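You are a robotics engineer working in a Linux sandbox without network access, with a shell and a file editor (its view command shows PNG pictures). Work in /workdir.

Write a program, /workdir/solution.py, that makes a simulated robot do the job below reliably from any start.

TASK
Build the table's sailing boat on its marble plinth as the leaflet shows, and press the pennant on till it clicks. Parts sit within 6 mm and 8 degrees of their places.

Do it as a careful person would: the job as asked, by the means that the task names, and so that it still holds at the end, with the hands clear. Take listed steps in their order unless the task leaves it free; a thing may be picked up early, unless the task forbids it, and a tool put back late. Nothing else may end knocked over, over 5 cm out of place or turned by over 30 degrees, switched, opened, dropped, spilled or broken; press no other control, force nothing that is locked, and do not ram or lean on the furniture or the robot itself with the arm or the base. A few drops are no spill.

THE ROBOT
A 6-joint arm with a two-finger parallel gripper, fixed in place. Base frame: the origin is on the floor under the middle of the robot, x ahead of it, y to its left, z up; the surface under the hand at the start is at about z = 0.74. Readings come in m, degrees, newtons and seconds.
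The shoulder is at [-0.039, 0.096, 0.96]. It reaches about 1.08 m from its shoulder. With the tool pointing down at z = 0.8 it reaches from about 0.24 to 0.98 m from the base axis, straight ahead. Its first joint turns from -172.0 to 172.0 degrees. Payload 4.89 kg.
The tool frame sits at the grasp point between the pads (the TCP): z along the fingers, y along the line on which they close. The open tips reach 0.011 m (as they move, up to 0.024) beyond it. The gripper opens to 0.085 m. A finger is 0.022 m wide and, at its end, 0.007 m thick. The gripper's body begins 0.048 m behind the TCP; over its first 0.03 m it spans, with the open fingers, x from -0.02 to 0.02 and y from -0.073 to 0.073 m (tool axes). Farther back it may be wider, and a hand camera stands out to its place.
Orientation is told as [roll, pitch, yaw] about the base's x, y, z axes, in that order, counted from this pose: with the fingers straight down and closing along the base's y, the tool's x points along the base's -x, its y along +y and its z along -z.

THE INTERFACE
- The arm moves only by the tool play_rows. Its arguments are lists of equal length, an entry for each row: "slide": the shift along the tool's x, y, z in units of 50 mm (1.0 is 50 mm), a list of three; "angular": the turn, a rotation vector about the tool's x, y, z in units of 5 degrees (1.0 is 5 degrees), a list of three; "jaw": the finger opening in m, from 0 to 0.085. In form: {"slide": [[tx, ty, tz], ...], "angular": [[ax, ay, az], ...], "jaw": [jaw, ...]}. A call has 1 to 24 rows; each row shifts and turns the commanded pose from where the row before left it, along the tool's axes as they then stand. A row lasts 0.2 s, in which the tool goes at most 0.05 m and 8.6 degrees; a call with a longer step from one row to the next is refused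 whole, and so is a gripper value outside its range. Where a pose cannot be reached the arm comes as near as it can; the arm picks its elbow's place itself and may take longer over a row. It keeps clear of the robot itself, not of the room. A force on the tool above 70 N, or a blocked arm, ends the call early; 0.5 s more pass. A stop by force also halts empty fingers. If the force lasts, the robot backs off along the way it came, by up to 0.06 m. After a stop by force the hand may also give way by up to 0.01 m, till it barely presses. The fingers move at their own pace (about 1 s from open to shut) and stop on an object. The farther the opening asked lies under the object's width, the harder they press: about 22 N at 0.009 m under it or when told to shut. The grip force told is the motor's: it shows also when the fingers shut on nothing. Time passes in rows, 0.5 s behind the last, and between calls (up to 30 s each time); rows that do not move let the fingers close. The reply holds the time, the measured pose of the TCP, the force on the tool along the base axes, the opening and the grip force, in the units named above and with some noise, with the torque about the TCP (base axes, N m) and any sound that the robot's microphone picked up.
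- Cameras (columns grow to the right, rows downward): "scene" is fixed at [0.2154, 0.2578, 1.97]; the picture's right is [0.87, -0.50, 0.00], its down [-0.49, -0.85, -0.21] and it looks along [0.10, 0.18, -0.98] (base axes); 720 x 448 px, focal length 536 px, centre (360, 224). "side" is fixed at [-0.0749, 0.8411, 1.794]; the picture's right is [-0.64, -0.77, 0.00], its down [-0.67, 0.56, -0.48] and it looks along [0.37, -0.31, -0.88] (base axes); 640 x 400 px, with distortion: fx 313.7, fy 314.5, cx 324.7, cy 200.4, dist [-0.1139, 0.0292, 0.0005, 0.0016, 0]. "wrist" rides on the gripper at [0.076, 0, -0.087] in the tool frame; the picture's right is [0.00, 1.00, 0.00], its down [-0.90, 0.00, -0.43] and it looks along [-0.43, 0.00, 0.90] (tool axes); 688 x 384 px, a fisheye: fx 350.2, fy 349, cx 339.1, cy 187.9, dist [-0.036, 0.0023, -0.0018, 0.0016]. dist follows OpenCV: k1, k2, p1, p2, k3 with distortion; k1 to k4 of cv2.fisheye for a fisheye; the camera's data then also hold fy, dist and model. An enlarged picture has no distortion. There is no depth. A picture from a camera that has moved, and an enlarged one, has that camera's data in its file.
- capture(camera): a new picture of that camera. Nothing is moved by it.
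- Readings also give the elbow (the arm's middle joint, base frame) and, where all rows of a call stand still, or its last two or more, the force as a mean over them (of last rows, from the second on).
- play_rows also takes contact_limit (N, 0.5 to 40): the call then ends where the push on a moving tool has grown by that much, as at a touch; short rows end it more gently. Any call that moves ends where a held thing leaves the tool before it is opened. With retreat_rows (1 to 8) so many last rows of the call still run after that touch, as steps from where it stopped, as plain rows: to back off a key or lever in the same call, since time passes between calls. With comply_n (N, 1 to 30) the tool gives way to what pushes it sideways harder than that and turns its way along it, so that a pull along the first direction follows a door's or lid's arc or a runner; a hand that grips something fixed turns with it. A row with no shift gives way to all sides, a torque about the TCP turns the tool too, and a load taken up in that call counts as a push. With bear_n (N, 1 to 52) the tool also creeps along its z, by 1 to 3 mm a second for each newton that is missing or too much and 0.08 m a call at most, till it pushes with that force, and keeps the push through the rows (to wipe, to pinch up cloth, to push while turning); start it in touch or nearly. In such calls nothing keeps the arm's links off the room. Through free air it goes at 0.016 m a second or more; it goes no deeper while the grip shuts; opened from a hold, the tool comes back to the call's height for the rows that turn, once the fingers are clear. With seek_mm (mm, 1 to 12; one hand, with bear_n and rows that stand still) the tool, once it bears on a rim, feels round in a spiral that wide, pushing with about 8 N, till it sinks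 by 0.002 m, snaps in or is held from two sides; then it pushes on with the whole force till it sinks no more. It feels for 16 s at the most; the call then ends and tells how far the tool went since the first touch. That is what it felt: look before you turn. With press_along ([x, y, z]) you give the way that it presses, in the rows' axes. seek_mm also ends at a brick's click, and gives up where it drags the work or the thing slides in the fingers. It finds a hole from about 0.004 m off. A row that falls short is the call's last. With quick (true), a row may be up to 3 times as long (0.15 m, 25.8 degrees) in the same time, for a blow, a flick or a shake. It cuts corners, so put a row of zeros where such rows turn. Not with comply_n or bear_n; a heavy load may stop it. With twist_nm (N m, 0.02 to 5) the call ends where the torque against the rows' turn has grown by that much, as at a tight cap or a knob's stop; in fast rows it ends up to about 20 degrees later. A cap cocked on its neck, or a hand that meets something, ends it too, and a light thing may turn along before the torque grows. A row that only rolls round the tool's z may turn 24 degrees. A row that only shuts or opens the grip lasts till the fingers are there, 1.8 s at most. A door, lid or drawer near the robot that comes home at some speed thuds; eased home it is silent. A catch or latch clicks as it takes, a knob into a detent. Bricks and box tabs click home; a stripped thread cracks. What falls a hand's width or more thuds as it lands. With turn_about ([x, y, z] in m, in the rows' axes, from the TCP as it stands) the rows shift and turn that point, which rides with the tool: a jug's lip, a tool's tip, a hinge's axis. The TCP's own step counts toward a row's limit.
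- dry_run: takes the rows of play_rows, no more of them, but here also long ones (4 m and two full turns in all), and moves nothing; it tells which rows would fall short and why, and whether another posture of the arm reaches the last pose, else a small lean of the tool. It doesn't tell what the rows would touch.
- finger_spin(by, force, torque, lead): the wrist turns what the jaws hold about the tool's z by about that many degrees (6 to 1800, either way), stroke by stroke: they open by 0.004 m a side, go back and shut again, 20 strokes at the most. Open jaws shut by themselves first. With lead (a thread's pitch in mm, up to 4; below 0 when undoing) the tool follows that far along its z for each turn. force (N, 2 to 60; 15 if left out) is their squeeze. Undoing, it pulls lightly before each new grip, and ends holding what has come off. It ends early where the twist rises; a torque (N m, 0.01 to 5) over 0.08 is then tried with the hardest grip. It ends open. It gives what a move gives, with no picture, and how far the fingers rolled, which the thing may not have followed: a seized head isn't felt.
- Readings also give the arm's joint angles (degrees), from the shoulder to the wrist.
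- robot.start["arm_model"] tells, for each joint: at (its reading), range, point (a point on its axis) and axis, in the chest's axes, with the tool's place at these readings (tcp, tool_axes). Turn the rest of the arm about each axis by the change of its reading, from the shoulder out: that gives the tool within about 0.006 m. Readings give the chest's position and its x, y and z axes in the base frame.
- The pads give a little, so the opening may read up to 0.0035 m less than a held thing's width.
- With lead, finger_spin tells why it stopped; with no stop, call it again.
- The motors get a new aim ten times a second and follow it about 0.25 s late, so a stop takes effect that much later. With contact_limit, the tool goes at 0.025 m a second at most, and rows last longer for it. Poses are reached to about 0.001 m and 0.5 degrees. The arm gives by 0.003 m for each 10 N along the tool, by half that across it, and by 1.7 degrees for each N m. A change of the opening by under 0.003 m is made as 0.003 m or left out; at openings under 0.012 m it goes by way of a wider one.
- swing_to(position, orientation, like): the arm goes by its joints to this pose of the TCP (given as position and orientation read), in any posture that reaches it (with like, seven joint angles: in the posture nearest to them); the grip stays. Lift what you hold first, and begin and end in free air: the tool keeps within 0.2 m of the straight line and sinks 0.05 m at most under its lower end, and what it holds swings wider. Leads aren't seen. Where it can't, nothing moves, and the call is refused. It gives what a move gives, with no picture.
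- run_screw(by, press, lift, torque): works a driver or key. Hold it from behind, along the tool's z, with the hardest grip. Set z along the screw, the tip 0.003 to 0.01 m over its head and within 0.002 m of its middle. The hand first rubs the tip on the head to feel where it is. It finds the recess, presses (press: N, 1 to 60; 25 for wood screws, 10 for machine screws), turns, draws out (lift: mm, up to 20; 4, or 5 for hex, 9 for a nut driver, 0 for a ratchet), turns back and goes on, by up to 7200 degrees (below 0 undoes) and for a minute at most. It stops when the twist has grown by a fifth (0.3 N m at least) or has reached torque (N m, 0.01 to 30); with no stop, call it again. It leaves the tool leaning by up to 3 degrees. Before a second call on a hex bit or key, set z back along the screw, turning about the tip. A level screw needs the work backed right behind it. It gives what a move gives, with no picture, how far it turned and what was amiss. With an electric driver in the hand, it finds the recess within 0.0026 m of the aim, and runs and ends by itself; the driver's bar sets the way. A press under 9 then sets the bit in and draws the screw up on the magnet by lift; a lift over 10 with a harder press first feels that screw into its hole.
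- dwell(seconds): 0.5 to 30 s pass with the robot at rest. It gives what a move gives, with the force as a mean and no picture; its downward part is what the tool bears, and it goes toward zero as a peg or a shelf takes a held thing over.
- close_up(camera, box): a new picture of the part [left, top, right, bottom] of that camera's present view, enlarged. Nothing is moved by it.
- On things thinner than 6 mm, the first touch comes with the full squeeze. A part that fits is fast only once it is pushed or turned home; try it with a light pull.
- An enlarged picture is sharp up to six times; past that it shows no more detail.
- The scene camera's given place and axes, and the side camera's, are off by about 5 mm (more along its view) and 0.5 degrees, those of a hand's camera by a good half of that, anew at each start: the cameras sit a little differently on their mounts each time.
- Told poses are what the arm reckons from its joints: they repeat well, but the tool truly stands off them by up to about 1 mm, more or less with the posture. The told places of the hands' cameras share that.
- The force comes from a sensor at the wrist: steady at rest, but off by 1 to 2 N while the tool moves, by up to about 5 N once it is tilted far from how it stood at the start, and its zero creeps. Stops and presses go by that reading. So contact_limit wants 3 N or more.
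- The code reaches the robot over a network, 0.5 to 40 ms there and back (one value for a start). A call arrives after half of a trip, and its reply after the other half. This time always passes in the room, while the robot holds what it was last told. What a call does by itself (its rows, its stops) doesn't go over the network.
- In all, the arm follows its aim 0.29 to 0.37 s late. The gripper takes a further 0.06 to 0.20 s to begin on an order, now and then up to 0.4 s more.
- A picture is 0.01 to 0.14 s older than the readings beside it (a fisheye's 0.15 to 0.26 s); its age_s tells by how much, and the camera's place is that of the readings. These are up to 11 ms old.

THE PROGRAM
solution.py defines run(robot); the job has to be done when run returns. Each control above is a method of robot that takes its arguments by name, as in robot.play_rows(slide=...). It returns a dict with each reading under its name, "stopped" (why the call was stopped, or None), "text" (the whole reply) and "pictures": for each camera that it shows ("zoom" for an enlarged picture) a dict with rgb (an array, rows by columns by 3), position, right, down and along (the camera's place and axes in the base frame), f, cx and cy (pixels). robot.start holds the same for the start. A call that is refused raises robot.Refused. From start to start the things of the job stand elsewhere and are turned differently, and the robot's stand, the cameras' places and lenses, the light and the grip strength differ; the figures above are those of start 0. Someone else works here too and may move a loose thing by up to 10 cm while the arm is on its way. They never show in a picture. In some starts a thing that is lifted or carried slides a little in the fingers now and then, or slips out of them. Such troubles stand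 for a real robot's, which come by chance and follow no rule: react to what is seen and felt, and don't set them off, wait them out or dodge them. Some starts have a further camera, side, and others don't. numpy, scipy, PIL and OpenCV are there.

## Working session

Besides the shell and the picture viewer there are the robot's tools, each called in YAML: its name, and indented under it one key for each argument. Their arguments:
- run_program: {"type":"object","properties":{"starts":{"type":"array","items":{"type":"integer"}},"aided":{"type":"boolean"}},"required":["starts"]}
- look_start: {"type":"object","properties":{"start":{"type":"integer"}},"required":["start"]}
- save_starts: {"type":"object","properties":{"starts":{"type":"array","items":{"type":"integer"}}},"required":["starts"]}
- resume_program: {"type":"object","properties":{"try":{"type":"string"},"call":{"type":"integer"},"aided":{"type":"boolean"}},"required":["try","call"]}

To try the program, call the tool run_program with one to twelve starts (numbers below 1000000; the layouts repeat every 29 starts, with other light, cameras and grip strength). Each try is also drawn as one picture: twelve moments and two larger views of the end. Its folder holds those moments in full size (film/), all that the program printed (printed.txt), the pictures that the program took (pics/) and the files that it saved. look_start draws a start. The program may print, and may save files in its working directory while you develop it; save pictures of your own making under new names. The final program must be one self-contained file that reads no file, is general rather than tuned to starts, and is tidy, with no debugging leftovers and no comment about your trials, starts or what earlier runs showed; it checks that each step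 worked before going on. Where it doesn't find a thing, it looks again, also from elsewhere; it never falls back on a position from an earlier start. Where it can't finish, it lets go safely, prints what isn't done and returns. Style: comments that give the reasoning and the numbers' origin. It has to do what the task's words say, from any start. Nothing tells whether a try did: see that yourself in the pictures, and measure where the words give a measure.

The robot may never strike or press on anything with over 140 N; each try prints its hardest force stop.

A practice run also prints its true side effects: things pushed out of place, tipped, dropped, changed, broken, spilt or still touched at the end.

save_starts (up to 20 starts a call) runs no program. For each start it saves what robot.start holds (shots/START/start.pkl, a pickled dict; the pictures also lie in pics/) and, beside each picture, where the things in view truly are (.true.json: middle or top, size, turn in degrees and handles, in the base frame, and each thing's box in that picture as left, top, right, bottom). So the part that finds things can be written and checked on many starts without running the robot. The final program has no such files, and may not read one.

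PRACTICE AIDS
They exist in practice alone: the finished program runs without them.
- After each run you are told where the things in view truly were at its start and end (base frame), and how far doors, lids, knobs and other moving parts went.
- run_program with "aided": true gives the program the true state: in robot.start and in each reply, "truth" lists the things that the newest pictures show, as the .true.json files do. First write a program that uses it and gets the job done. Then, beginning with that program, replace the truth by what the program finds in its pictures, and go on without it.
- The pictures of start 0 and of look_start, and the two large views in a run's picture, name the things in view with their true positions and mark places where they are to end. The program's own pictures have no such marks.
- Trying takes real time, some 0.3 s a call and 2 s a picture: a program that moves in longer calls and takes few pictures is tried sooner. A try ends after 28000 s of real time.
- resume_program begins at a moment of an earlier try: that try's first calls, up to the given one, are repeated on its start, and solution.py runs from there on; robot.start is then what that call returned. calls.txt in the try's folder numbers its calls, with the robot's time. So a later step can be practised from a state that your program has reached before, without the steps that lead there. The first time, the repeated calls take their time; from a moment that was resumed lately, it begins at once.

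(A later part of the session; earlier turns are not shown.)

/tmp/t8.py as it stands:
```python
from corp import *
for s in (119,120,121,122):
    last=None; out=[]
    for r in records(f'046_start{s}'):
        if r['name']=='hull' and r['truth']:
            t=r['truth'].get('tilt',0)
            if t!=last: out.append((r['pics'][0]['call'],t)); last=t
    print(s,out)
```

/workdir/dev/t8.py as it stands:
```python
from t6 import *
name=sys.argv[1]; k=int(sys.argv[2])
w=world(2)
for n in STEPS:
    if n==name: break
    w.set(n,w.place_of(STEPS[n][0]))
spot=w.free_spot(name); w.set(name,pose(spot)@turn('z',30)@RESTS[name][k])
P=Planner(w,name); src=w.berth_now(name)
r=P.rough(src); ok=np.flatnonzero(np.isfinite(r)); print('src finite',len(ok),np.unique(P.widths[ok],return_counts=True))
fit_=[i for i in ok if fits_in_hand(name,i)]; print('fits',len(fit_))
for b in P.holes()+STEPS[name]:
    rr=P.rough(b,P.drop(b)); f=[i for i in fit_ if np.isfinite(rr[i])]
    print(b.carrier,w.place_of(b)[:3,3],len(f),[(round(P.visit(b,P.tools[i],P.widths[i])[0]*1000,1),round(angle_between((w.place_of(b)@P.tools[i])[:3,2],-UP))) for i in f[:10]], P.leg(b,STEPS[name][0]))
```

run_program:
  starts: [123,124,125,126]
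  aided: true

```text
start 123: the program ran to its end; ended at 816 s after 399 calls; force stops 0; side effects: none; picture: runs/047_start123/film.png
truly, at the start (base frame, m): boat hull middle [0.519, 0.674, 0.771], turned -23.0 degrees; blue cabin middle [0.503, 0.257, 0.75], turned 99.0 degrees; red lifebuoy middle [0.396, 0.844, 0.745], turned 16.0 degrees; steering wheel middle [0.291, 0.537, 0.748], turned -138.0 degrees; boat rudder middle [0.684, 0.435, 0.746], turned -147.0 degrees; blue mizzen sail middle [0.24, 0.659, 0.816], turned -44.0 degrees; orange jib sail middle [0.674, 0.319, 0.83], turned -43.0 degrees; white main sail middle [0.273, 0.724, 0.846], turned -44.0 degrees; red pennant middle [0.651, 0.245, 0.781], turned -43.0 degrees; marble plinth middle [0.463, 0.463, 0.763], turned -45.0 degrees; sail block middle [0.243, 0.705, 0.755], turned -44.0 degrees; fittings block middle [0.644, 0.3, 0.76], turned -43.0 degrees
truly, at the end (base frame, m): boat hull middle [0.689, -0.013, 0.768], turned -16.0 degrees; blue cabin middle [0.503, 0.257, 0.75], turned 99.0 degrees; red lifebuoy middle [0.396, 0.844, 0.745], turned 16.0 degrees; steering wheel middle [0.291, 0.537, 0.748], turned -138.0 degrees; boat rudder middle [0.684, 0.435, 0.746], turned -147.0 degrees; blue mizzen sail middle [0.24, 0.659, 0.816], turned -44.0 degrees; orange jib sail middle [0.674, 0.319, 0.83], turned -43.0 degrees; white main sail middle [0.273, 0.724, 0.846], turned -44.0 degrees; red pennant middle [0.651, 0.245, 0.781], turned -43.0 degrees
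Trying again, as staged.
Trying again, as staged.
Trying again, as no hold suited the hull as it lay.
Trying again, as no hold suited the hull as it lay.
Trying again, as no hold suited the hull as it lay.
Trying again, as no hold suited the hull as it lay.
Trying again, as no hold suited the hull as it lay.
Trying again, as no hold suited the hull as it lay.
Trying again, as no hold suited the hull as it lay.
Trying again, as no hold suited the hull as it lay.
Trying again, as no hold suited the hull as it lay.
Trying again, as no hold suited the hull as it lay.
Trying again, as no hold suited the hull as it lay.
Trying again, as no hold suited the hull as it lay.
Trying again, as no hold suited the hull as it lay.
Trying again, as no hold suited the hull as it lay.
Not done, as the hull would not go in its place. Not in place: hull, cabin, lifebuoy, wheel, rudder, mizzen, jib, main sail, pennant.

start 124: the program ran to its end; ended at 234 s after 117 calls; force stops 0; side effects: none; picture: runs/047_start124/film.png
truly, at the start (base frame, m): boat hull middle [0.458, 0.696, 0.771], turned -34.0 degrees; blue cabin middle [0.605, 0.484, 0.75], turned 27.0 degrees; red lifebuoy middle [0.293, 0.699, 0.745], turned -166.0 degrees; steering wheel middle [-0.053, 0.832, 0.748], turned 115.0 degrees; boat rudder middle [0.219, 0.467, 0.746], turned 4.0 degrees; blue mizzen sail middle [0.093, 0.641, 0.816], turned -14.0 degrees; orange jib sail middle [0.607, 0.286, 0.83], turned -59.0 degrees; white main sail middle [0.09, 0.714, 0.846], turned -14.0 degrees; red pennant middle [0.565, 0.22, 0.781], turned -59.0 degrees; fittings block middle [0.573, 0.275, 0.76], turned -59.0 degrees; marble plinth middle [0.357, 0.499, 0.763], turned -45.0 degrees
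truly, at the end (base frame, m): boat hull middle [0.365, 0.491, 0.801], turned -45.0 degrees; blue cabin middle [0.605, 0.484, 0.75], turned 27.0 degrees; red lifebuoy middle [0.293, 0.699, 0.745], turned -166.0 degrees; steering wheel middle [-0.053, 0.832, 0.748], turned 115.0 degrees; boat rudder middle [0.219, 0.467, 0.746], turned 4.0 degrees; blue mizzen sail middle [0.093, 0.641, 0.816], turned -14.0 degrees; orange jib sail middle [0.607, 0.286, 0.83], turned -59.0 degrees; white main sail middle [0.09, 0.714, 0.846], turned -14.0 degrees; red pennant middle [0.565, 0.22, 0.781], turned -59.0 degrees
Trying again, as staged.
Trying again, as the arm finds no place to look from.
The boat is built, and its pennant has clicked.

start 125: the program ran to its end; ended at 876 s after 416 calls; force stops 0; side effects: none; picture: runs/047_start125/film.png
truly, at the start (base frame, m): boat hull middle [0.727, 0.389, 0.771], turned -59.0 degrees; blue cabin middle [0.706, 0.069, 0.75], turned -39.0 degrees; red lifebuoy middle [0.263, 0.449, 0.745], turned 162.0 degrees; steering wheel middle [0.294, 0.788, 0.748], turned -53.0 degrees; boat rudder middle [0.507, 0.489, 0.746], turned -145.0 degrees; blue mizzen sail middle [0.197, 0.623, 0.816], turned -56.0 degrees; orange jib sail middle [0.541, 0.216, 0.83], turned -15.0 degrees; white main sail middle [0.243, 0.679, 0.846], turned -56.0 degrees; red pennant middle [0.557, 0.139, 0.781], turned -15.0 degrees; sail block middle [0.209, 0.667, 0.755], turned -56.0 degrees; marble plinth middle [0.428, 0.428, 0.763], turned -45.0 degrees
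truly, at the end (base frame, m): boat hull middle [0.048, 0.52, 0.767], turned 91.0 degrees; blue cabin middle [0.706, 0.069, 0.75], turned -39.0 degrees; red lifebuoy middle [0.263, 0.449, 0.745], turned 162.0 degrees; steering wheel middle [0.294, 0.788, 0.748], turned -53.0 degrees; boat rudder middle [0.507, 0.489, 0.746], turned -145.0 degrees; blue mizzen sail middle [0.197, 0.623, 0.816], turned -56.0 degrees; orange jib sail middle [0.541, 0.216, 0.83], turned -15.0 degrees; white main sail middle [0.243, 0.679, 0.846], turned -56.0 degrees; red pennant middle [0.557, 0.139, 0.781], turned -15.0 degrees
Trying again, as staged.
Trying again, as staged.
Trying again, as no hold suited the hull as it lay.
Trying again, as no hold suited the hull as it lay.
Trying again, as no hold suited the hull as it lay.
Trying again, as no hold suited the hull as it lay.
Trying again, as no hold suited the hull as it lay.
Trying again, as no hold suited the hull as it lay.
Trying again, as no hold suited the hull as it lay.
Trying again, as no hold suited the hull as it lay.
Trying again, as no hold suited the hull as it lay.
Trying again, as no hold suited the hull as it lay.
Trying again, as no hold suited the hull as it lay.
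Trying again, as no hold suited the hull as it lay.
Trying again, as no hold suited the hull as it lay.
Trying again, as no hold suited the hull as it lay.
Not done, as the hull would not go in its place. Not in place: hull, cabin, lifebuoy, wheel, rudder, mizzen, jib, main sail, pennant.

start 126: the program ran to its end; ended at 825 s after 390 calls; force stops 0; side effects: none; picture: runs/047_start126/film.png
truly, at the start (base frame, m): boat hull middle [0.524, 0.6, 0.771], turned -34.0 degrees; blue cabin middle [0.718, 0.371, 0.75], turned -40.0 degrees; red lifebuoy middle [0.182, 0.46, 0.745], turned 142.0 degrees; steering wheel middle [0.365, 0.774, 0.748], turned 179.0 degrees; boat rudder middle [0.368, 0.334, 0.746], turned -159.0 degrees; blue mizzen sail middle [0.243, 0.632, 0.816], turned -45.0 degrees; orange jib sail middle [0.589, 0.185, 0.83], turned -81.0 degrees; white main sail middle [0.278, 0.695, 0.846], turned -45.0 degrees; red pennant middle [0.525, 0.14, 0.781], turned -81.0 degrees; marble plinth middle [0.463, 0.463, 0.763], turned -45.0 degrees; fittings block middle [0.553, 0.188, 0.76], turned -81.0 degrees; sail block middle [0.247, 0.677, 0.755], turned -45.0 degrees
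truly, at the end (base frame, m): boat hull middle [0.794, 0.138, 0.767], turned 174.0 degrees; blue cabin middle [0.718, 0.371, 0.75], turned -40.0 degrees; red lifebuoy middle [0.182, 0.46, 0.745], turned 142.0 degrees; steering wheel middle [0.365, 0.774, 0.748], turned 179.0 degrees; boat rudder middle [0.368, 0.334, 0.746], turned -159.0 degrees; blue mizzen sail middle [0.243, 0.632, 0.816], turned -45.0 degrees; orange jib sail middle [0.589, 0.185, 0.83], turned -81.0 degrees; white main sail middle [0.278, 0.695, 0.846], turned -45.0 degrees; red pennant middle [0.525, 0.14, 0.781], turned -81.0 degrees
Trying again, as staged.
Trying again, as staged.
Trying again, as no hold suited the hull as it lay.
Trying again, as no hold suited the hull as it lay.
Trying again, as no hold suited the hull as it lay.
Trying again, as no hold suited the hull as it lay.
Trying again, as no hold suited the hull as it lay.
Trying again, as no hold suited the hull as it lay.
Trying again, as no hold suited the hull as it lay.
Trying again, as no hold suited the hull as it lay.
Trying again, as no hold suited the hull as it lay.
Trying again, as no hold suited the hull as it lay.
Trying again, as no hold suited the hull as it lay.
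Trying again, as no hold suited the hull as it lay.
Trying again, as no hold suited the hull as it lay.
Trying again, as no hold suited the hull as it lay.
Not done, as the hull would not go in its place. Not in place: hull, cabin, lifebuoy, wheel, rudder, mizzen, jib, main sail, pennant.
```

```bash
cd /workdir && for s in 123 125 126; do echo == $s; grep -av "presence\|q=0\.[0-5]" runs/047_start$s/log.txt | cut -c1-150 | sed -n '/CAPSIZE 142/,$p' | grep -av "measure\|refresh\|relocate\|identify hull" | head -24; done; cd dev; sed -i 's/(119,120,121,122)/(123,125,126)/; s/046_/047_/' /tmp/t8.py;  PYTHONPATH=.:$PYTHONPATH python /tmp/t8.py
```

```text
== 123
[ 95   200]  TEST CAPSIZE 142
Trying again, as staged.
[ 97   203]  find hull
[101   207]   fit#79 hull q=0.72 d=0.33 moved [-3.56  1.41  0.35] [ 0.03  0.23 -0.59] err [-0.65  0.41  2.15]
[107   222]    fit#87 hull q=0.86 d=0.51 moved [-9.27 -8.41  0.76] [10.56 -3.71 -3.43] err [-0.24 -0.27 -0.07]
[107   222]    fit#88 hull q=0.86 d=0.50 moved [-8.69  8.48 -8.93] [-28.51   3.78  -4.06] err [-0.24 -0.27 -0.07]
[107   222]   identify -> True
[108   222]  pick hull
[108   222]   shove hull
[111   237]    . 17 4 [682.3 -32.6 817.8] F [0.3, 0.0, 0.3] w 0.0 
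[112   240]    . 14 5 [701.9  37.8 826.2] F [-0.3, 0.0, -0.3] w 0.0 
[127   264]     fit#98 hull q=0.85 d=0.56 moved [-4.6  -4.26  6.54] [ 10.36 -13.27   3.01] err [-0.4  -0.34  0.08]
[127   264]     fit#99 hull q=0.85 d=0.56 moved [-9.41 -7.96  5.38] [10.58 -3.68 -3.42] err [-0.39 -0.34  0.08]
[127   264]     fit#100 hull q=0.87 d=0.54 moved [ -7.93 -12.56  -5.52] [ 37.23 -18.03   0.16] err [-0.38 -0.36  0.1 ]
[127   264]    identify -> True
Trying again, as no hold suited the hull as it lay.
[128   264]  pick hull
[128   264]   shove hull
[131   278]    . 17 4 [684.2 -33.  817.9] F [0.5, 0.3, 0.4] w 0.0 
[132   282]    . 14 5 [703.   37.9 827.8] F [0.1, -0.2, 0.0] w 0.0 
[147   303]     fit#109 hull q=0.88 d=0.53 moved [ 0.5  -5.66  0.47] [8.56 0.19 0.38] err [-0.28 -0.18  0.3 ]
[147   303]     fit#110 hull q=0.88 d=0.53 moved [ -8.37 -12.26  -5.76] [ 37.21 -18.07   0.15] err [-0.27 -0.22  0.3 ]
[147   303]     fit#112 hull q=0.88 d=0.53 moved [-9.59 -4.26 10.76] [  6.32 -12.15   2.42] err [-0.27 -0.18  0.31]
[147   303]    identify -> True
== 125
[ 94   198]  TEST CAPSIZE 142
Trying again, as staged.
[ 96   202]  find hull
[100   206]   fit#74 hull q=0.60 d=0.34 moved [ 0.53  0.17 -0.04] [-0.12  0.88  2.28] err [ 2.74 -0.45  2.15]
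[106   222]    fit#83 hull q=0.87 d=0.30 moved [-2.79  8.38 -3.97] [-18.75   6.04  -4.  ] err [-0.78 -0.23  0.56]
[106   222]    fit#85 hull q=0.87 d=0.32 moved [ 11.23   6.78 -11.38] [-36.26  -3.7   -0.6 ] err [-0.78 -0.25  0.54]
[106   222]   identify -> True
[107   222]  pick hull
[107   222]   shove hull
[111   243]    . 17 4 [ 12.3 519.1 817.8] F [0.1, -0.4, 0.1] w 0.0 
[112   246]    . 14 5 [ 85.3 520.6 828.2] F [0.1, 0.0, 0.0] w 0.0 
[129   275]     fit#93 hull q=0.81 d=0.33 moved [17.24 11.44  7.5 ] [-19.07   6.02  -3.9 ] err [-0.55 -0.24 -0.15]
[129   275]     fit#94 hull q=0.64 d=0.77 moved [17.8   3.59  6.98] [-4.42 10.57 -1.38] err [-0.57 -5.71 -0.9 ]
[129   275]    identify -> True
Trying again, as no hold suited the hull as it lay.
[130   275]  pick hull
[130   275]   shove hull
[133   289]    . 17 4 [ 12.7 519.2 817.7] F [0.0, -0.4, -0.2] w 0.0 
[134   293]    . 14 5 [ 84.9 520.2 827.7] F [0.1, 0.1, -0.2] w 0.0 
[151   321]     fit#104 hull q=0.75 d=0.55 moved [18.39  5.46  7.45] [-4.21 11.51 -1.37] err [-0.65 -1.08 -0.2 ]
[151   321]     fit#105 hull q=0.80 d=0.34 moved [17.39 11.01  6.81] [-19.05   6.06  -3.91] err [-0.64 -0.13 -0.14]
[151   321]    identify -> True
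Trying again, as no hold suited the hull as it lay.
[152   321]  pick hull
== 126
[ 92   189]  TEST CAPSIZE 142
Trying again, as staged.
[ 94   193]  find hull
[ 98   198]   fit#74 hull q=0.78 d=0.64 moved [-1.61  1.6   0.53] [-0.08 -0.58  1.52] err [5.56 3.29 2.15]
[104   214]    fit#82 hull q=0.94 d=0.31 moved [-0.46 -4.23  1.57] [ 8.28  0.26 -0.  ] err [-0.39 -0.96  0.02]
[104   214]    fit#85 hull q=0.94 d=0.33 moved [ 3.82  9.99 -7.53] [-25.84  -9.31  -4.19] err [-0.36 -0.96  0.01]
[104   214]    fit#86 hull q=0.94 d=0.33 moved [ -6.55 -18.02 -10.5 ] [42.87  1.29  0.47] err [-0.36 -0.96  0.02]
[104   214]   identify -> True
[105   214]  pick hull
[105   214]   shove hull
[109   232]    . 17 4 [775.8 128.9 816.7] F [0.3, -0.3, 0.6] w 0.0 
[110   236]    . 14 5 [776.3  55.7 826. ] F [0.3, 0.1, 0.1] w 0.0 
[125   258]     fit#93 hull q=0.90 d=0.23 moved [-0.84  4.25  1.5 ] [-8.28 -0.   -0.02] err [-0.26 -0.8  -0.23]
[125   258]     fit#94 hull q=0.91 d=0.22 moved [2.11 8.99 1.16] [-0.76 -9.68 -1.04] err [-0.25 -0.8  -0.23]
[125   258]     fit#97 hull q=0.90 d=0.23 moved [-10.16   4.98  13.16] [ 9.88 -1.42 -8.73] err [-0.28 -0.8  -0.22]
[125   258]    identify -> True
Trying again, as no hold suited the hull as it lay.
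[126   258]  pick hull
[126   258]   route
[126   258]   shove hull
[129   277]    . 17 4 [728.2  53.9 767.6] F [0.4, 0.9, 1.1] w 0.0 
[130   281]    . 14 5 [770.8  89.6 766.1] F [-0.3, 0.0, 0.7] w 0.0 
[145   304]     fit#104 hull q=0.96 d=0.30 moved [ 6.75 -2.72 -4.2 ] [ 8.92 -9.14  1.53] err [ 0.18 -1.01 -0.  ]
[145   304]     fit#105 hull q=0.96 d=0.29 moved [-15.41   4.49   2.33] [-8.99  9.97 -5.33] err [ 0.06 -1.02 -0.  ]
123 [(3, 0), (68, 83), (101, 167), (218, 161), (238, 167), (278, 161), (298, 167), (338, 161), (359, 167), (380, 161)]
125 [(3, 0), (70, 71), (100, 167)]
126 [(3, 0), (68, 71), (98, 167), (176, 161), (197, 167), (218, 159), (239, 167), (260, 161), (280, 167), (300, 177), (320, 167), (340, 177), (360, 167)]
```

View /workdir/runs/047_start123/film.png

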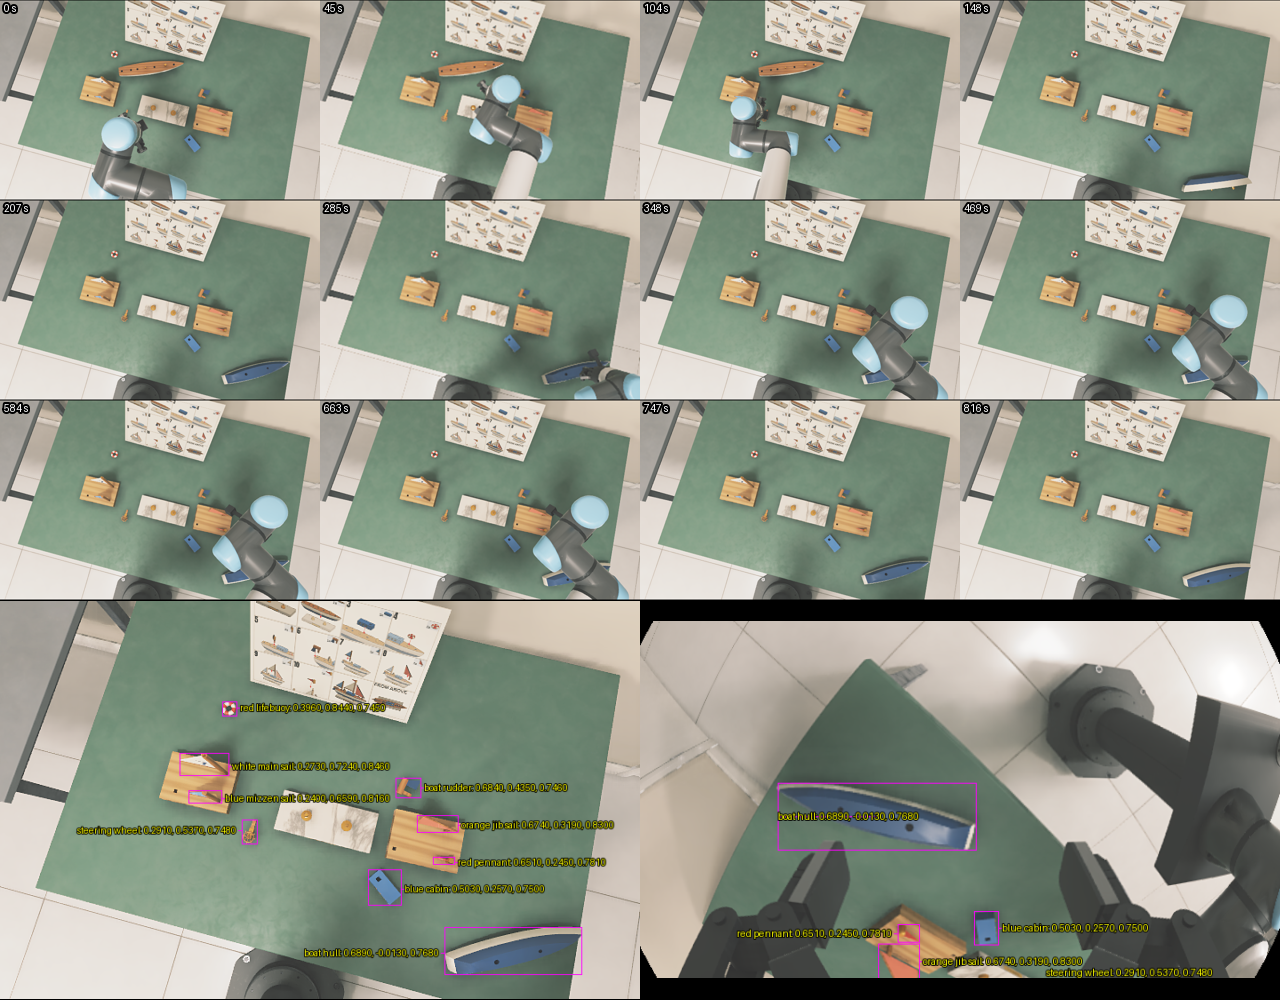

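```bash
cd /workdir; ls; wc -l src/*.py; cat build.sh; cat dev/flip.py; cat /tmp/t1.py
```

```text
build.sh
corpus.pk
dev
lg.sh
log.txt
mont.py
pics
runs
shots
sm.sh
solution.py
src
src_016
src_bak_042
start0
v
    27 src/00_head.py
    78 src/10_geometry.py
   144 src/20_shapes.py
   117 src/25_parts.py
    25 src/30_hand.py
    93 src/32_arm_model.py
   342 src/40_fit.py
   184 src/45_search.py
   164 src/50_room.py
   151 src/55_arm.py
   138 src/60_world.py
   362 src/65_holds.py
   207 src/70_eyes.py
   303 src/75_scout.py
   381 src/80_builder.py
  2716 total
#!/bin/bash
# build.sh            -> final solution.py
# build.sh dev [state.pkl] -> with logging hooks (and a resumed world)
cd /workdir
cat src/*.py > solution.py
if [ "$1" = dev ]; then
  cat dev/hooks.py >> solution.py
  echo "DROP = [$DROP]; LAY = [$LAY]" >> solution.py
  if [ -n "$2" ]; then python -c "import pickle,sys;b=open('$2','rb').read();print('RESUME =',b);print('resume at call',pickle.loads(b)[-1],file=sys.stderr)" >> solution.py; else echo "RESUME = None" >> solution.py; fi
fi
python -c "import solution"

# ---- staged capsize (development only)
_TILTS=[80,142]
_put=Builder.put
def _fput(s):
    arm=s.arm
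    if arm.part!='hull' or not _TILTS: return _put(s)
    tilt=_TILTS.pop(0); spot=s.world.free_spot('hull'); options=[]
    for yaw,side in product(range(0,360,15),(-1,1)):
        place=pose(spot)@turn('z',yaw)@turn('x',side*tilt)@pose(-SHAPES['hull'].middle); tool=place@arm.hold
        if tool[2,2]>0: continue
        low=min(apply(place,SHAPES['hull'].corners)[:,2].min(),box_heights(tool,arm.width+(.027 if _TILTS else .008)).min())
        options.append((0,shifted(tool,(TABLE+0.003-low)*UP)))
    s.eyes.move([(0,shifted(t,.03*UP)) for _,t in options],lambda *_:0,0.012); arm.slide(-.03*UP,.003,contact_limit=4)
    _log('TEST CAPSIZE',tilt); s.let_go(arm.width+(.027 if _TILTS else .008)); raise Trouble('staged')
Builder.put=_fput
_roll=Planner.roll
def _froll(s,place):
    if len(_TILTS)==1 and 'hull' in s.world.places and np.allclose(place,s.world.places['hull']): return None
    return _roll(s,place)
Planner.roll=_froll
def _work(s): s.survey(); s.build('hull')
Builder.work=_work
import sys,pickle,time
sys.path.insert(0,'/workdir')
from solution import *
np.set_printoptions(precision=0,suppress=True,linewidth=200)
places,cloth,*_=pickle.load(open('/workdir/runs/042_start117/state_survey.pkl','rb'))
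w=World(); w.cloth=cloth
for n in ['leaflet','plinth',*SPARE_X,*STEPS]: w.set(n,places[n])
h=places['hull']
for k,rest in enumerate(RESTS['hull']):
  for p in (pose((.17,.5,TABLE))@rest, pose((*h[:2,3],TABLE))@turn('z',heading(h))@rest):
    w.set('hull',p)
    t=time.time(); P=Planner(w,'hull'); r=P.roll(p)
    print(k,round(p[2,2],2),'roll',r is not None,round(time.time()-t,2))
    if r:
        tips=np.array([apply(x,(0,0,finger_reach(0))) for x in r]); print(apply(inverse(p),tips[4])*1000); print(((tips-(*tips[0,:2],TABLE))*1000).T[1:])
    else:
        t=time.time(); r=P.route(w.berth_now('hull'))
        print('   route',None if r is None else (P.widths[r[0]],r[1].carrier,w.place_of(r[1])[:3,3]*1000,round(w.place_of(r[1])[2,2],2)),round(time.time()-t,2))
        if r is None: 
            t=time.time(); r=P.shove([]); print('   shove',r and (r[0][:3,3]*1000,r[-1][:3,3]*1000),time.time()-t)
```

```bash
cd /workdir; cat src/65_holds.py
```

```text
# --------------------------------------------------------------------------- choosing holds

ALONG, ACROSS = (1, 0, 0), (0, 1, 0)


def round_pinches(middle, axis, angles, width, cost=0.0):
    """Pinches on something round, turned about its axis from the one across the boat."""
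    return [(middle, turn(axis, angle)[:3, 1], width, cost + abs(angle) / 150) for angle in angles]


def mast_pinches(z, cost=0.0):
    return round_pinches((0, 0, z), "z", (0, -15, 15, -35, 35), 11, cost)


def neck_pinches(*heights):
    """Pinches on a square tenon, near either of its sides: these reach a sail that lies flat."""
    return [((0, y, z), ALONG, 8, 1) for y in (-2.5, 2.5) for z in heights]


def flag_pinch(yaw):
    """A pinch from the flag's tip to the far side of the pennant's cap."""
    closing = turn("z", yaw)[:3, 0]
    return (0, 0, 11.5) - 16.5 * closing, closing, 48, 1


# Where a part can be pinched: the middle between the pads (mm), the line on which they close,
# the width there (mm), and a cost that puts the firmest pinches first. The dear ones serve to
# fetch a part out of a tight spot, or to stand it up again if it has fallen.
PINCHES = {
    "hull": [((x, 0, -7), ACROSS, 58, abs(x) / 40) for x in (0, -20, 20)]
    + [((-10, y, -23), UP, 46, 1) for y in (-7, 7)],
    "cabin": [((x, 0, 12), ACROSS, 36, abs(x + 23) / 60) for x in (-23, -45, 0)]
    + [((-23, 0, 10), ALONG, 78, 1), ((-23, 0, 10), UP, 20, 1)],
    "lifebuoy": [((0, 0, 5.3), turn("z", yaw)[:3, 1], 36, 0) for yaw in range(0, 180, 15)],
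    # The wheel rolls off single spokes, so each pad takes two.
    "wheel": round_pinches((-8, 0, 23.5), "x", (-22.5, 22.5, -67.5, 67.5), 32.3, 0.2)
    + [((-1.9, 0, 21), ALONG, 15.8, 0), ((0, 0, -12), ACROSS, 8, 1), ((-4, 0, 9.2), UP, 62.5, 2)]
    + [((1.5, 0, z), ACROSS, 12, 0.5) for z in (6, 22)],
    "rudder": [((-13, 0, 7.3), ALONG, 42, 0.1), ((-13, 0, 7.3), UP, 15.4, 1)]
    + [((x, 0, 7.3), ACROSS, 12, 0) for x in (-13, 0)],
    "mizzen": mast_pinches(102) + mast_pinches(85, 0.1) + neck_pinches(9, 13),
    "jib": [((0, 0, 22), ACROSS, 8, 0), ((-22, 0, 75), ACROSS, 4.2, 1)] + neck_pinches(10, 14),
    "main sail": mast_pinches(157) + mast_pinches(135, 0.1) + neck_pinches(20, 28),
    "pennant": round_pinches((0, 0, 11), "z", (0, -15, 15, -35, 35), 15)
    + [flag_pinch(-9), flag_pinch(9), ((0, 0, 11), UP, 22, 1)],
}
APPROACH = 0.05       # the hand comes in along its own axis over this distance
BACK = pose((0, 0, -APPROACH))
SHOVE = 0.05          # how far a part is pushed when no hold reaches it
EXTRA_LEG = 2.0       # the cost of setting a part down and taking it anew


@lru_cache(maxsize=None)
def all_holds(name):
    """Every pinch at every lean and depth: tool poses in the part's frame, widths and costs."""
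    tools, widths, costs = [], [], []
    for middle, closing, width, cost in PINCHES[name]:
        tip = finger_reach(width / 1000)
        for lean, flip in product(range(0, 360, 10), (0, 180)):
            frame = pose(np.array(middle) / 1000) @ tipping(ACROSS, closing)
            frame = frame @ turn("y", lean) @ turn("z", flip)
            for aside, depth in product((0, -4, 4, -7, 7), (2, 4, 7, 11, 15)):
                tools.append(frame @ pose((aside / 1000, 0, depth / 1000 - tip)))
                widths.append(width / 1000)
                costs.append(cost + 1.5 / depth + 1.5 / (11 - abs(aside)))     # off the pad's edges
    return np.array(tools), np.array(widths), np.array(costs)


def openings(width):
    """The usual opening round a part, and a narrow one. Under 0.012 m the jaws make a detour."""
    return [min(OPEN, max(width + 2 * side, 0.014)) for side in (0.006, 0.003)]


@lru_cache(maxsize=None)
def fits_in_hand(name, index):
    """Whether both pads and nothing else meet the part, in the hold and on the way into it."""
    tools, widths, _ = all_holds(name)
    back, width = inverse(tools[index]), widths[index]
    points = apply(back, SHAPES[name].cloud)
    if hand_gap(points, width + 0.003) < 0.0009 or any(
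            hand_gap(points + (0, 0, way), openings(width)[1]) < 0.002 for way in (0.015, 0.03)):
        return False
    # A pad that lands 1.5 mm off must not press on a sail either: that would jam the tenon.
    x, y, z = apply(back, SHAPES[name].fine_cloud).T
    inside = np.minimum(0.011 - np.abs(x), 0.019 - np.abs(z - finger_reach(width) + 0.019))
    if np.any(np.abs(np.abs(y[inside > -0.0015]) - width / 2 - 0.01) < 0.0095):
        return False
    gripped = y[(inside > 0.0015) & (np.abs(y) < width / 2 + 0.001)]
    return len(gripped) > 0 and np.ptp(gripped) > width - 0.0025


def tenon_in_sight(name, hold, width):
    """The share of the tenon's tip that the hand's camera sees in a hold."""
    tip = box((-4, 4), (-4, 4), (1.5 - TENON,)) / 1000
    bodies = [(SHAPES[name], np.eye(4)), (hand_shape(round(width * 1000)), hold)]
    return in_sight(apply(hold, CAMERA[:3, 3]), tip, bodies)


def pushed(points, spot, shift):
    """Where the points of a thing on the table are, at five stages of a push on one spot.

    Friction resists turning about as inertia would, so the thing turns as in a blow.
    """
    stages, step = [], shift / 5
    for _ in range(5):
        arms = (points - points.mean(0))[:, :2]
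        x, y, _ = spot - points.mean(0)
        swing = (x * step[1] - y * step[0]) / (np.sum(arms ** 2) / len(arms) + x ** 2 + y ** 2)
        points = apply(pose(spot + step) @ turn("z", np.degrees(swing)), points - spot)
        spot = spot + step
        stages.append(points)
    return stages


def rolled(points):
    """The moves, 5 degrees apart, of a thing that rolls a quarter turn along x."""
    move = np.eye(4)
    for _ in range(18):
        yield move
        now = apply(move, points)
        foot = now[np.argmin(now[:, 2] - 0.04 * now[:, 0])]       # the lowest point in mid-step
        move = pose(foot) @ turn("y", 5) @ pose(-foot) @ move


class Planner:
    """Finds the hold, and if need be the stops on the way, that bring a part to its seat."""

    def __init__(self, world, name, failed=()):
        self.world, self.name = world, name
        self.tools, self.widths, self.costs = all_holds(name)
        for hold in failed:       # holds like one that has failed are tried last
            alike = np.linalg.norm(self.tools[:, :3] - hold[:3], axis=1) < (0.4, 0.4, 0.4, 0.012)
            self.costs = self.costs + 0.8 * alike.all(1)
        self.room = Room(world.bodies([name]))
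        self.rough_costs, self.visits = {}, {}

    def support(self, berth):
        """The height of the flat that the part stands on; a masthead has none."""
        place = self.world.place_of(berth)
        if berth.carrier == "main sail":
            return TABLE
        if self.name in WITH_TENON and berth.entry:
            return place[2, 3]
        return apply(place, SHAPES[self.name].corners)[:, 2].min()

    def tip_height(self, berth, holds, width):
        """How far the fingertips stay above that flat, in one hold or in many."""
        heights = box_heights(self.world.place_of(berth) @ holds, width)
        return heights[..., :TIP_BOXES].min(-1) - self.support(berth)

    def drop(self, berth):
        """How far short of its seat a part may be let go: once a tenon is well in, it slides on."""
        return 0.008 if self.name in WITH_TENON and berth.entry else 0.0

    def rough(self, berth, drop=0.0):
        """For all holds at a berth: a cost for the lean, and for the fingertips' want of room."""
        if (berth, drop) not in self.rough_costs:
            tools = self.world.place_of(berth) @ self.tools
            lean = np.degrees(np.arccos(np.clip(-tools[:, 2, 2], -1, 1)))
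            height = np.zeros(len(tools))
            for width in np.unique(self.widths):
                same = self.widths == width
                height[same] = np.where(box_heights(tools[same], width).min(1) < TABLE - drop, -1,
                                        self.tip_height(berth, self.tools[same], width))
            cost = 0.5 * (lean / 45) ** 2 + (lean > 63) + np.where(
                height > 0.0014, (0.0008 / np.maximum(height, 1e-4)) ** 2, 1.5 - height / 0.005)
            possible = (lean < 82) & (height > 0.0014 - drop)
            self.rough_costs[berth, drop] = np.where(possible, cost, np.inf)
        return self.rough_costs[berth, drop]

    def visit(self, berth, hold, width):
        """The least gap as the hand comes to a berth and leaves it, and the opening to use."""
        tool = self.world.place_of(berth) @ hold
        backed = [joints_for(tool @ pose((0, 0, -back))) for back in (0, 0.015, 0.03, APPROACH)]
        raised = [joints_for(shifted(tool, k * (berth.entry + 0.02) * UP)) for k in (0.5, 1)]
        if any(joints is None for joints in backed + raised):
            return -1.0, None
        if np.ptp([joints[5] for joints in backed + raised]) > 90:      # the wrist would unwind
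            return -1.0, None
        support = self.support(berth)

        def least(postures, jaw):
            return min(self.room.gap(joints, jaw, support=support) for joints in postures)

        carried = least(raised, width)
        if carried < 0.001:
            return carried, None
        wide, narrow = openings(width)
        gap = min(carried, least(backed, wide))
        if gap < 0.004:
            other = min(carried, least(backed, narrow))
            if other > gap + 0.001:
                return other, narrow
        return gap, wide

    def tightness(self, berth, index):
        """A cost for the gaps that a hold leaves at a berth."""
        if (berth, index) not in self.visits:
            gap, _ = self.visit(berth, self.tools[index], self.widths[index])
            self.visits[berth, index] = 0.5 * (0.005 / gap) ** 2 if gap > 0.0018 else np.inf
        return self.visits[berth, index]

    def leg(self, source, target, bound=np.inf):
        """The cheapest hold that serves at both berths, as (cost, index), if it beats the bound."""
        rough = self.costs + self.rough(source) + self.rough(target, self.drop(target))
        best = bound, None
        for index in np.argsort(rough):
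            cost = rough[index]
            if cost >= best[0] - 0.1:         # a gain this small is not worth looking for
                break
            if not fits_in_hand(self.name, index):
                continue
            if self.name in WITH_TENON and target.entry:
                seen = tenon_in_sight(self.name, self.tools[index], self.widths[index])
                cost += 3 * max(0, 0.5 - seen)
            for berth in (target, source):
                if cost < best[0]:
                    cost += self.tightness(berth, index)
            if cost < best[0]:
                best = cost, index
        return best

    def fallback(self, hold, width):
        """The best berth that a part can be put in with the hold that the hand has on it now."""
        for berths in (STEPS[self.name], self.holes(), self.table_berths()):
            usable = [berth for berth in berths if self.serves(berth, hold, width)]
            if usable:
                return max(usable, key=lambda berth: -(self.world.place_of(berth) @ hold)[2, 2])
        return None

    def serves(self, berth, hold, width):
        """Whether a hold will do at a berth; a part may fall 2 mm."""
        return (self.tip_height(berth, hold, width) > -0.002 - self.drop(berth)
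                and self.visit(berth, hold, width)[0] > 0.001)

    def takes_part(self, berth):
        """Whether the part has room at a berth; the rudder's blade has to hang beside the block."""
        cloud = SHAPES[self.name].cloud
        hanging = apply(berth.offset, cloud[(cloud[:, 2] < -0.002) & (cloud[:, 0] < -0.006)])
        over_block = np.all(np.abs(hanging[:, :2]) < SHAPES[berth.carrier].high[:2] + 0.002, axis=1)
        standing = apply(self.world.place_of(berth), cloud[cloud[:, 2] > 0.006])
        return not over_block.any() and self.room.tree.query(standing)[0].min() > 0.004

    def holes(self):
        """The places on the blocks where the part can be set down for a while."""
        return ([berth for berth in spare_berths(self.name) if self.takes_part(berth)]
                + (PENNANT_PROPS if self.name == "pennant" else []))

    def table_berths(self):
        """The ways in which the part can be laid down on a free spot."""
        spot = pose(self.world.free_spot(self.name))
        return [Berth(None, spot @ turn("z", yaw) @ rest)
                for rest in RESTS[self.name] for yaw in range(0, 360, 45)]

    def route(self, source):
        """The first leg of the best way from a berth to the seat: (hold, berth), or None."""
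        goals = STEPS[self.name]
        if self.capsized(source.offset):      # it needs a spot with room to be rolled over
            goals = [berth for berth in self.table_berths() if self.roll(berth.offset)]
        reached = {goal: 0.0 for goal in goals}       # berths, and the cost from each one on
        best, stops = (np.inf, None, None), None
        for _ in range(4):
            for berth, onward in sorted(reached.items(), key=itemgetter(1)):
                cost, index = self.leg(source, berth, best[0] - onward)
                if index is not None:
                    best = cost + onward, index, berth
            if not reached or best[0] < min(reached.values()) + EXTRA_LEG + 1.5:
                break
            stops = self.holes() + self.table_berths() if stops is None else stops
            further = {}
            for stop in stops:
                extra = EXTRA_LEG + (0 if stop.carrier else 1)      # a hole holds it more surely
                least = best[0] - extra - 0.5
                for berth, onward in reached.items():
                    cost, index = self.leg(stop, berth, least - onward)
                    if index is not None:
                        least = cost + onward
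                        further[stop] = least + extra
            reached, stops = further, [stop for stop in stops if stop not in further]
        return None if best[1] is None else best[1:]

    def pushes(self):
        """The pushes that take a loose part to more open table: (cost, start and heading) pairs."""
        points = apply(self.world.places[self.name], SHAPES[self.name].cloud)
        flat = points[:, 2].min()
        points = some(points[points[:, 2] > flat + 0.003], 300)
        for yaw in range(0, 360, 20):
            frame = pose((*points.mean(0)[:2], flat + 0.003)) @ turn("z", yaw)
            ahead, aside, _ = apply(inverse(frame), points).T
            for lane in np.arange(aside.min() + 0.005, aside.max(), 0.012):
                tip = frame @ pose((ahead[np.abs(aside - lane) < 0.011].min(), lane, 0))
                stages = pushed(points, tip[:3, 3], SHOVE * tip[:3, 0])
                gaps = self.room.tree.query(stages, distance_upper_bound=0.08)[0]
                if np.min(gaps[1:]) > 0.002 and self.world.on_cloth(stages[-1].mean(0)) > 0.05:
                    yield abs(lane) / 10 - np.minimum(gaps[-1], 0.08).mean(), tip

    def shove(self, earlier):
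        """How to push a loose part out of its corner, unlike some earlier pushes."""
        way = np.outer(np.arange(0, SHOVE, 0.004), ALONG)
        return self.best_push(self.world.places[self.name], self.pushes(), way, earlier)

    def capsized(self, place):
        """Beyond 45 degrees, no hold on the hull serves both where it lies and on the plinth."""
        return self.name == "hull" and place[2, 2] < 0.7

    def roll(self, place):
        """How to roll a capsized hull toward its keel by a push near its top; None if it cannot.

        The pads would jam if they had to slide on it, so the tips go the way of the spot they meet.
        """
        if not self.capsized(place):
            return None
        across = unit(np.cross(UP, place[:3, 0]))
        ahead = across * (-1 if across @ place[:3, 2] > 0 else 1)
        lane = pose(place[:3, 3], np.c_[ahead, np.cross(UP, ahead), UP])      # between the pegs
        points = apply(inverse(lane) @ place, SHAPES["hull"].cloud)
        top = points[(points[:, 2] > points[:, 2].max() - 0.012) & (np.abs(points[:, 1]) < 0.011)]
        if len(top) == 0:
            return None
        spot, moves = np.array([top[:, 0].min(), 0, top[:, 2].min()]), list(rolled(points))
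        swept = np.array([apply(lane @ move, some(points, 300)) for move in moves[3::4]])
        if (self.room.tree.query(swept)[0].min() < 0.004
                or self.world.on_cloth(swept[-1].mean(0)) < 0.06):
            return None
        # From its side it tips after 50 degrees. Rising a little too fast does no harm.
        way = np.array([apply(move, spot) - spot for move in moves[:13]]) * (1, 1, 1.2)
        return self.best_push(place, [(0, lane @ pose(spot))], way)

    def best_push(self, place, pushes, way, earlier=()):
        """The tool poses for the best of some pushes with shut fingers; or None.

        `way` tells how the tips are to go on from their first touch, with x ahead and z up.
        """
        whole = Room([*self.world.bodies([self.name]), (SHAPES[self.name], place)])
        support = self.support(Berth(None, place))
        # A run-up of 8 mm; the tips touch with a side that is 9 mm off their middle.
        way = np.vstack([np.outer((-0.008, -0.004), ALONG), way]) - (0.009, 0, 0)
        attitudes = list(product((0, -30, 30, -55, 55), (0, -25, 25, -50), range(0, 360, 90)))
        options = []
        for cost, tip in pushes:
            shifts = way @ tip[:3, :3].T
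            for roll, lean, spin in attitudes:
                tool = tip @ turn("x", 180 + roll) @ turn("y", lean) @ turn("z", spin)
                tool = tool @ pose((0, 0, -finger_reach(0)))
                tool = shifted(tool, (tip[2, 3] - box_heights(tool, 0).min()) * UP)
                tried = sum(np.linalg.norm((tool - other)[:3, 3] + shifts[0]) < 0.02
                            for other in earlier)
                options.append((cost + (abs(roll) + abs(lean)) / 6000 + 0.03 * tried,
                                (tool, shifts)))

        def blocked(option):
            tools = [shifted(option[0], shift) for shift in option[1]]
            checks = [(whole, tools[0] @ pose((0, 0, -back))) for back in (0, 0.02, APPROACH)]
            checks += [(self.room, tool) for tool in (*tools[:2:-4], tools[-4] @ BACK)]
            free = all((joints := joints_for(one)) is not None
                       and room.gap(joints, 0, support=support) > 0.002 for room, one in checks)
            return 0 if free else np.inf

        best = cheapest(options, blocked)
        return best and [shifted(best[0], shift) for shift in best[1]]
```

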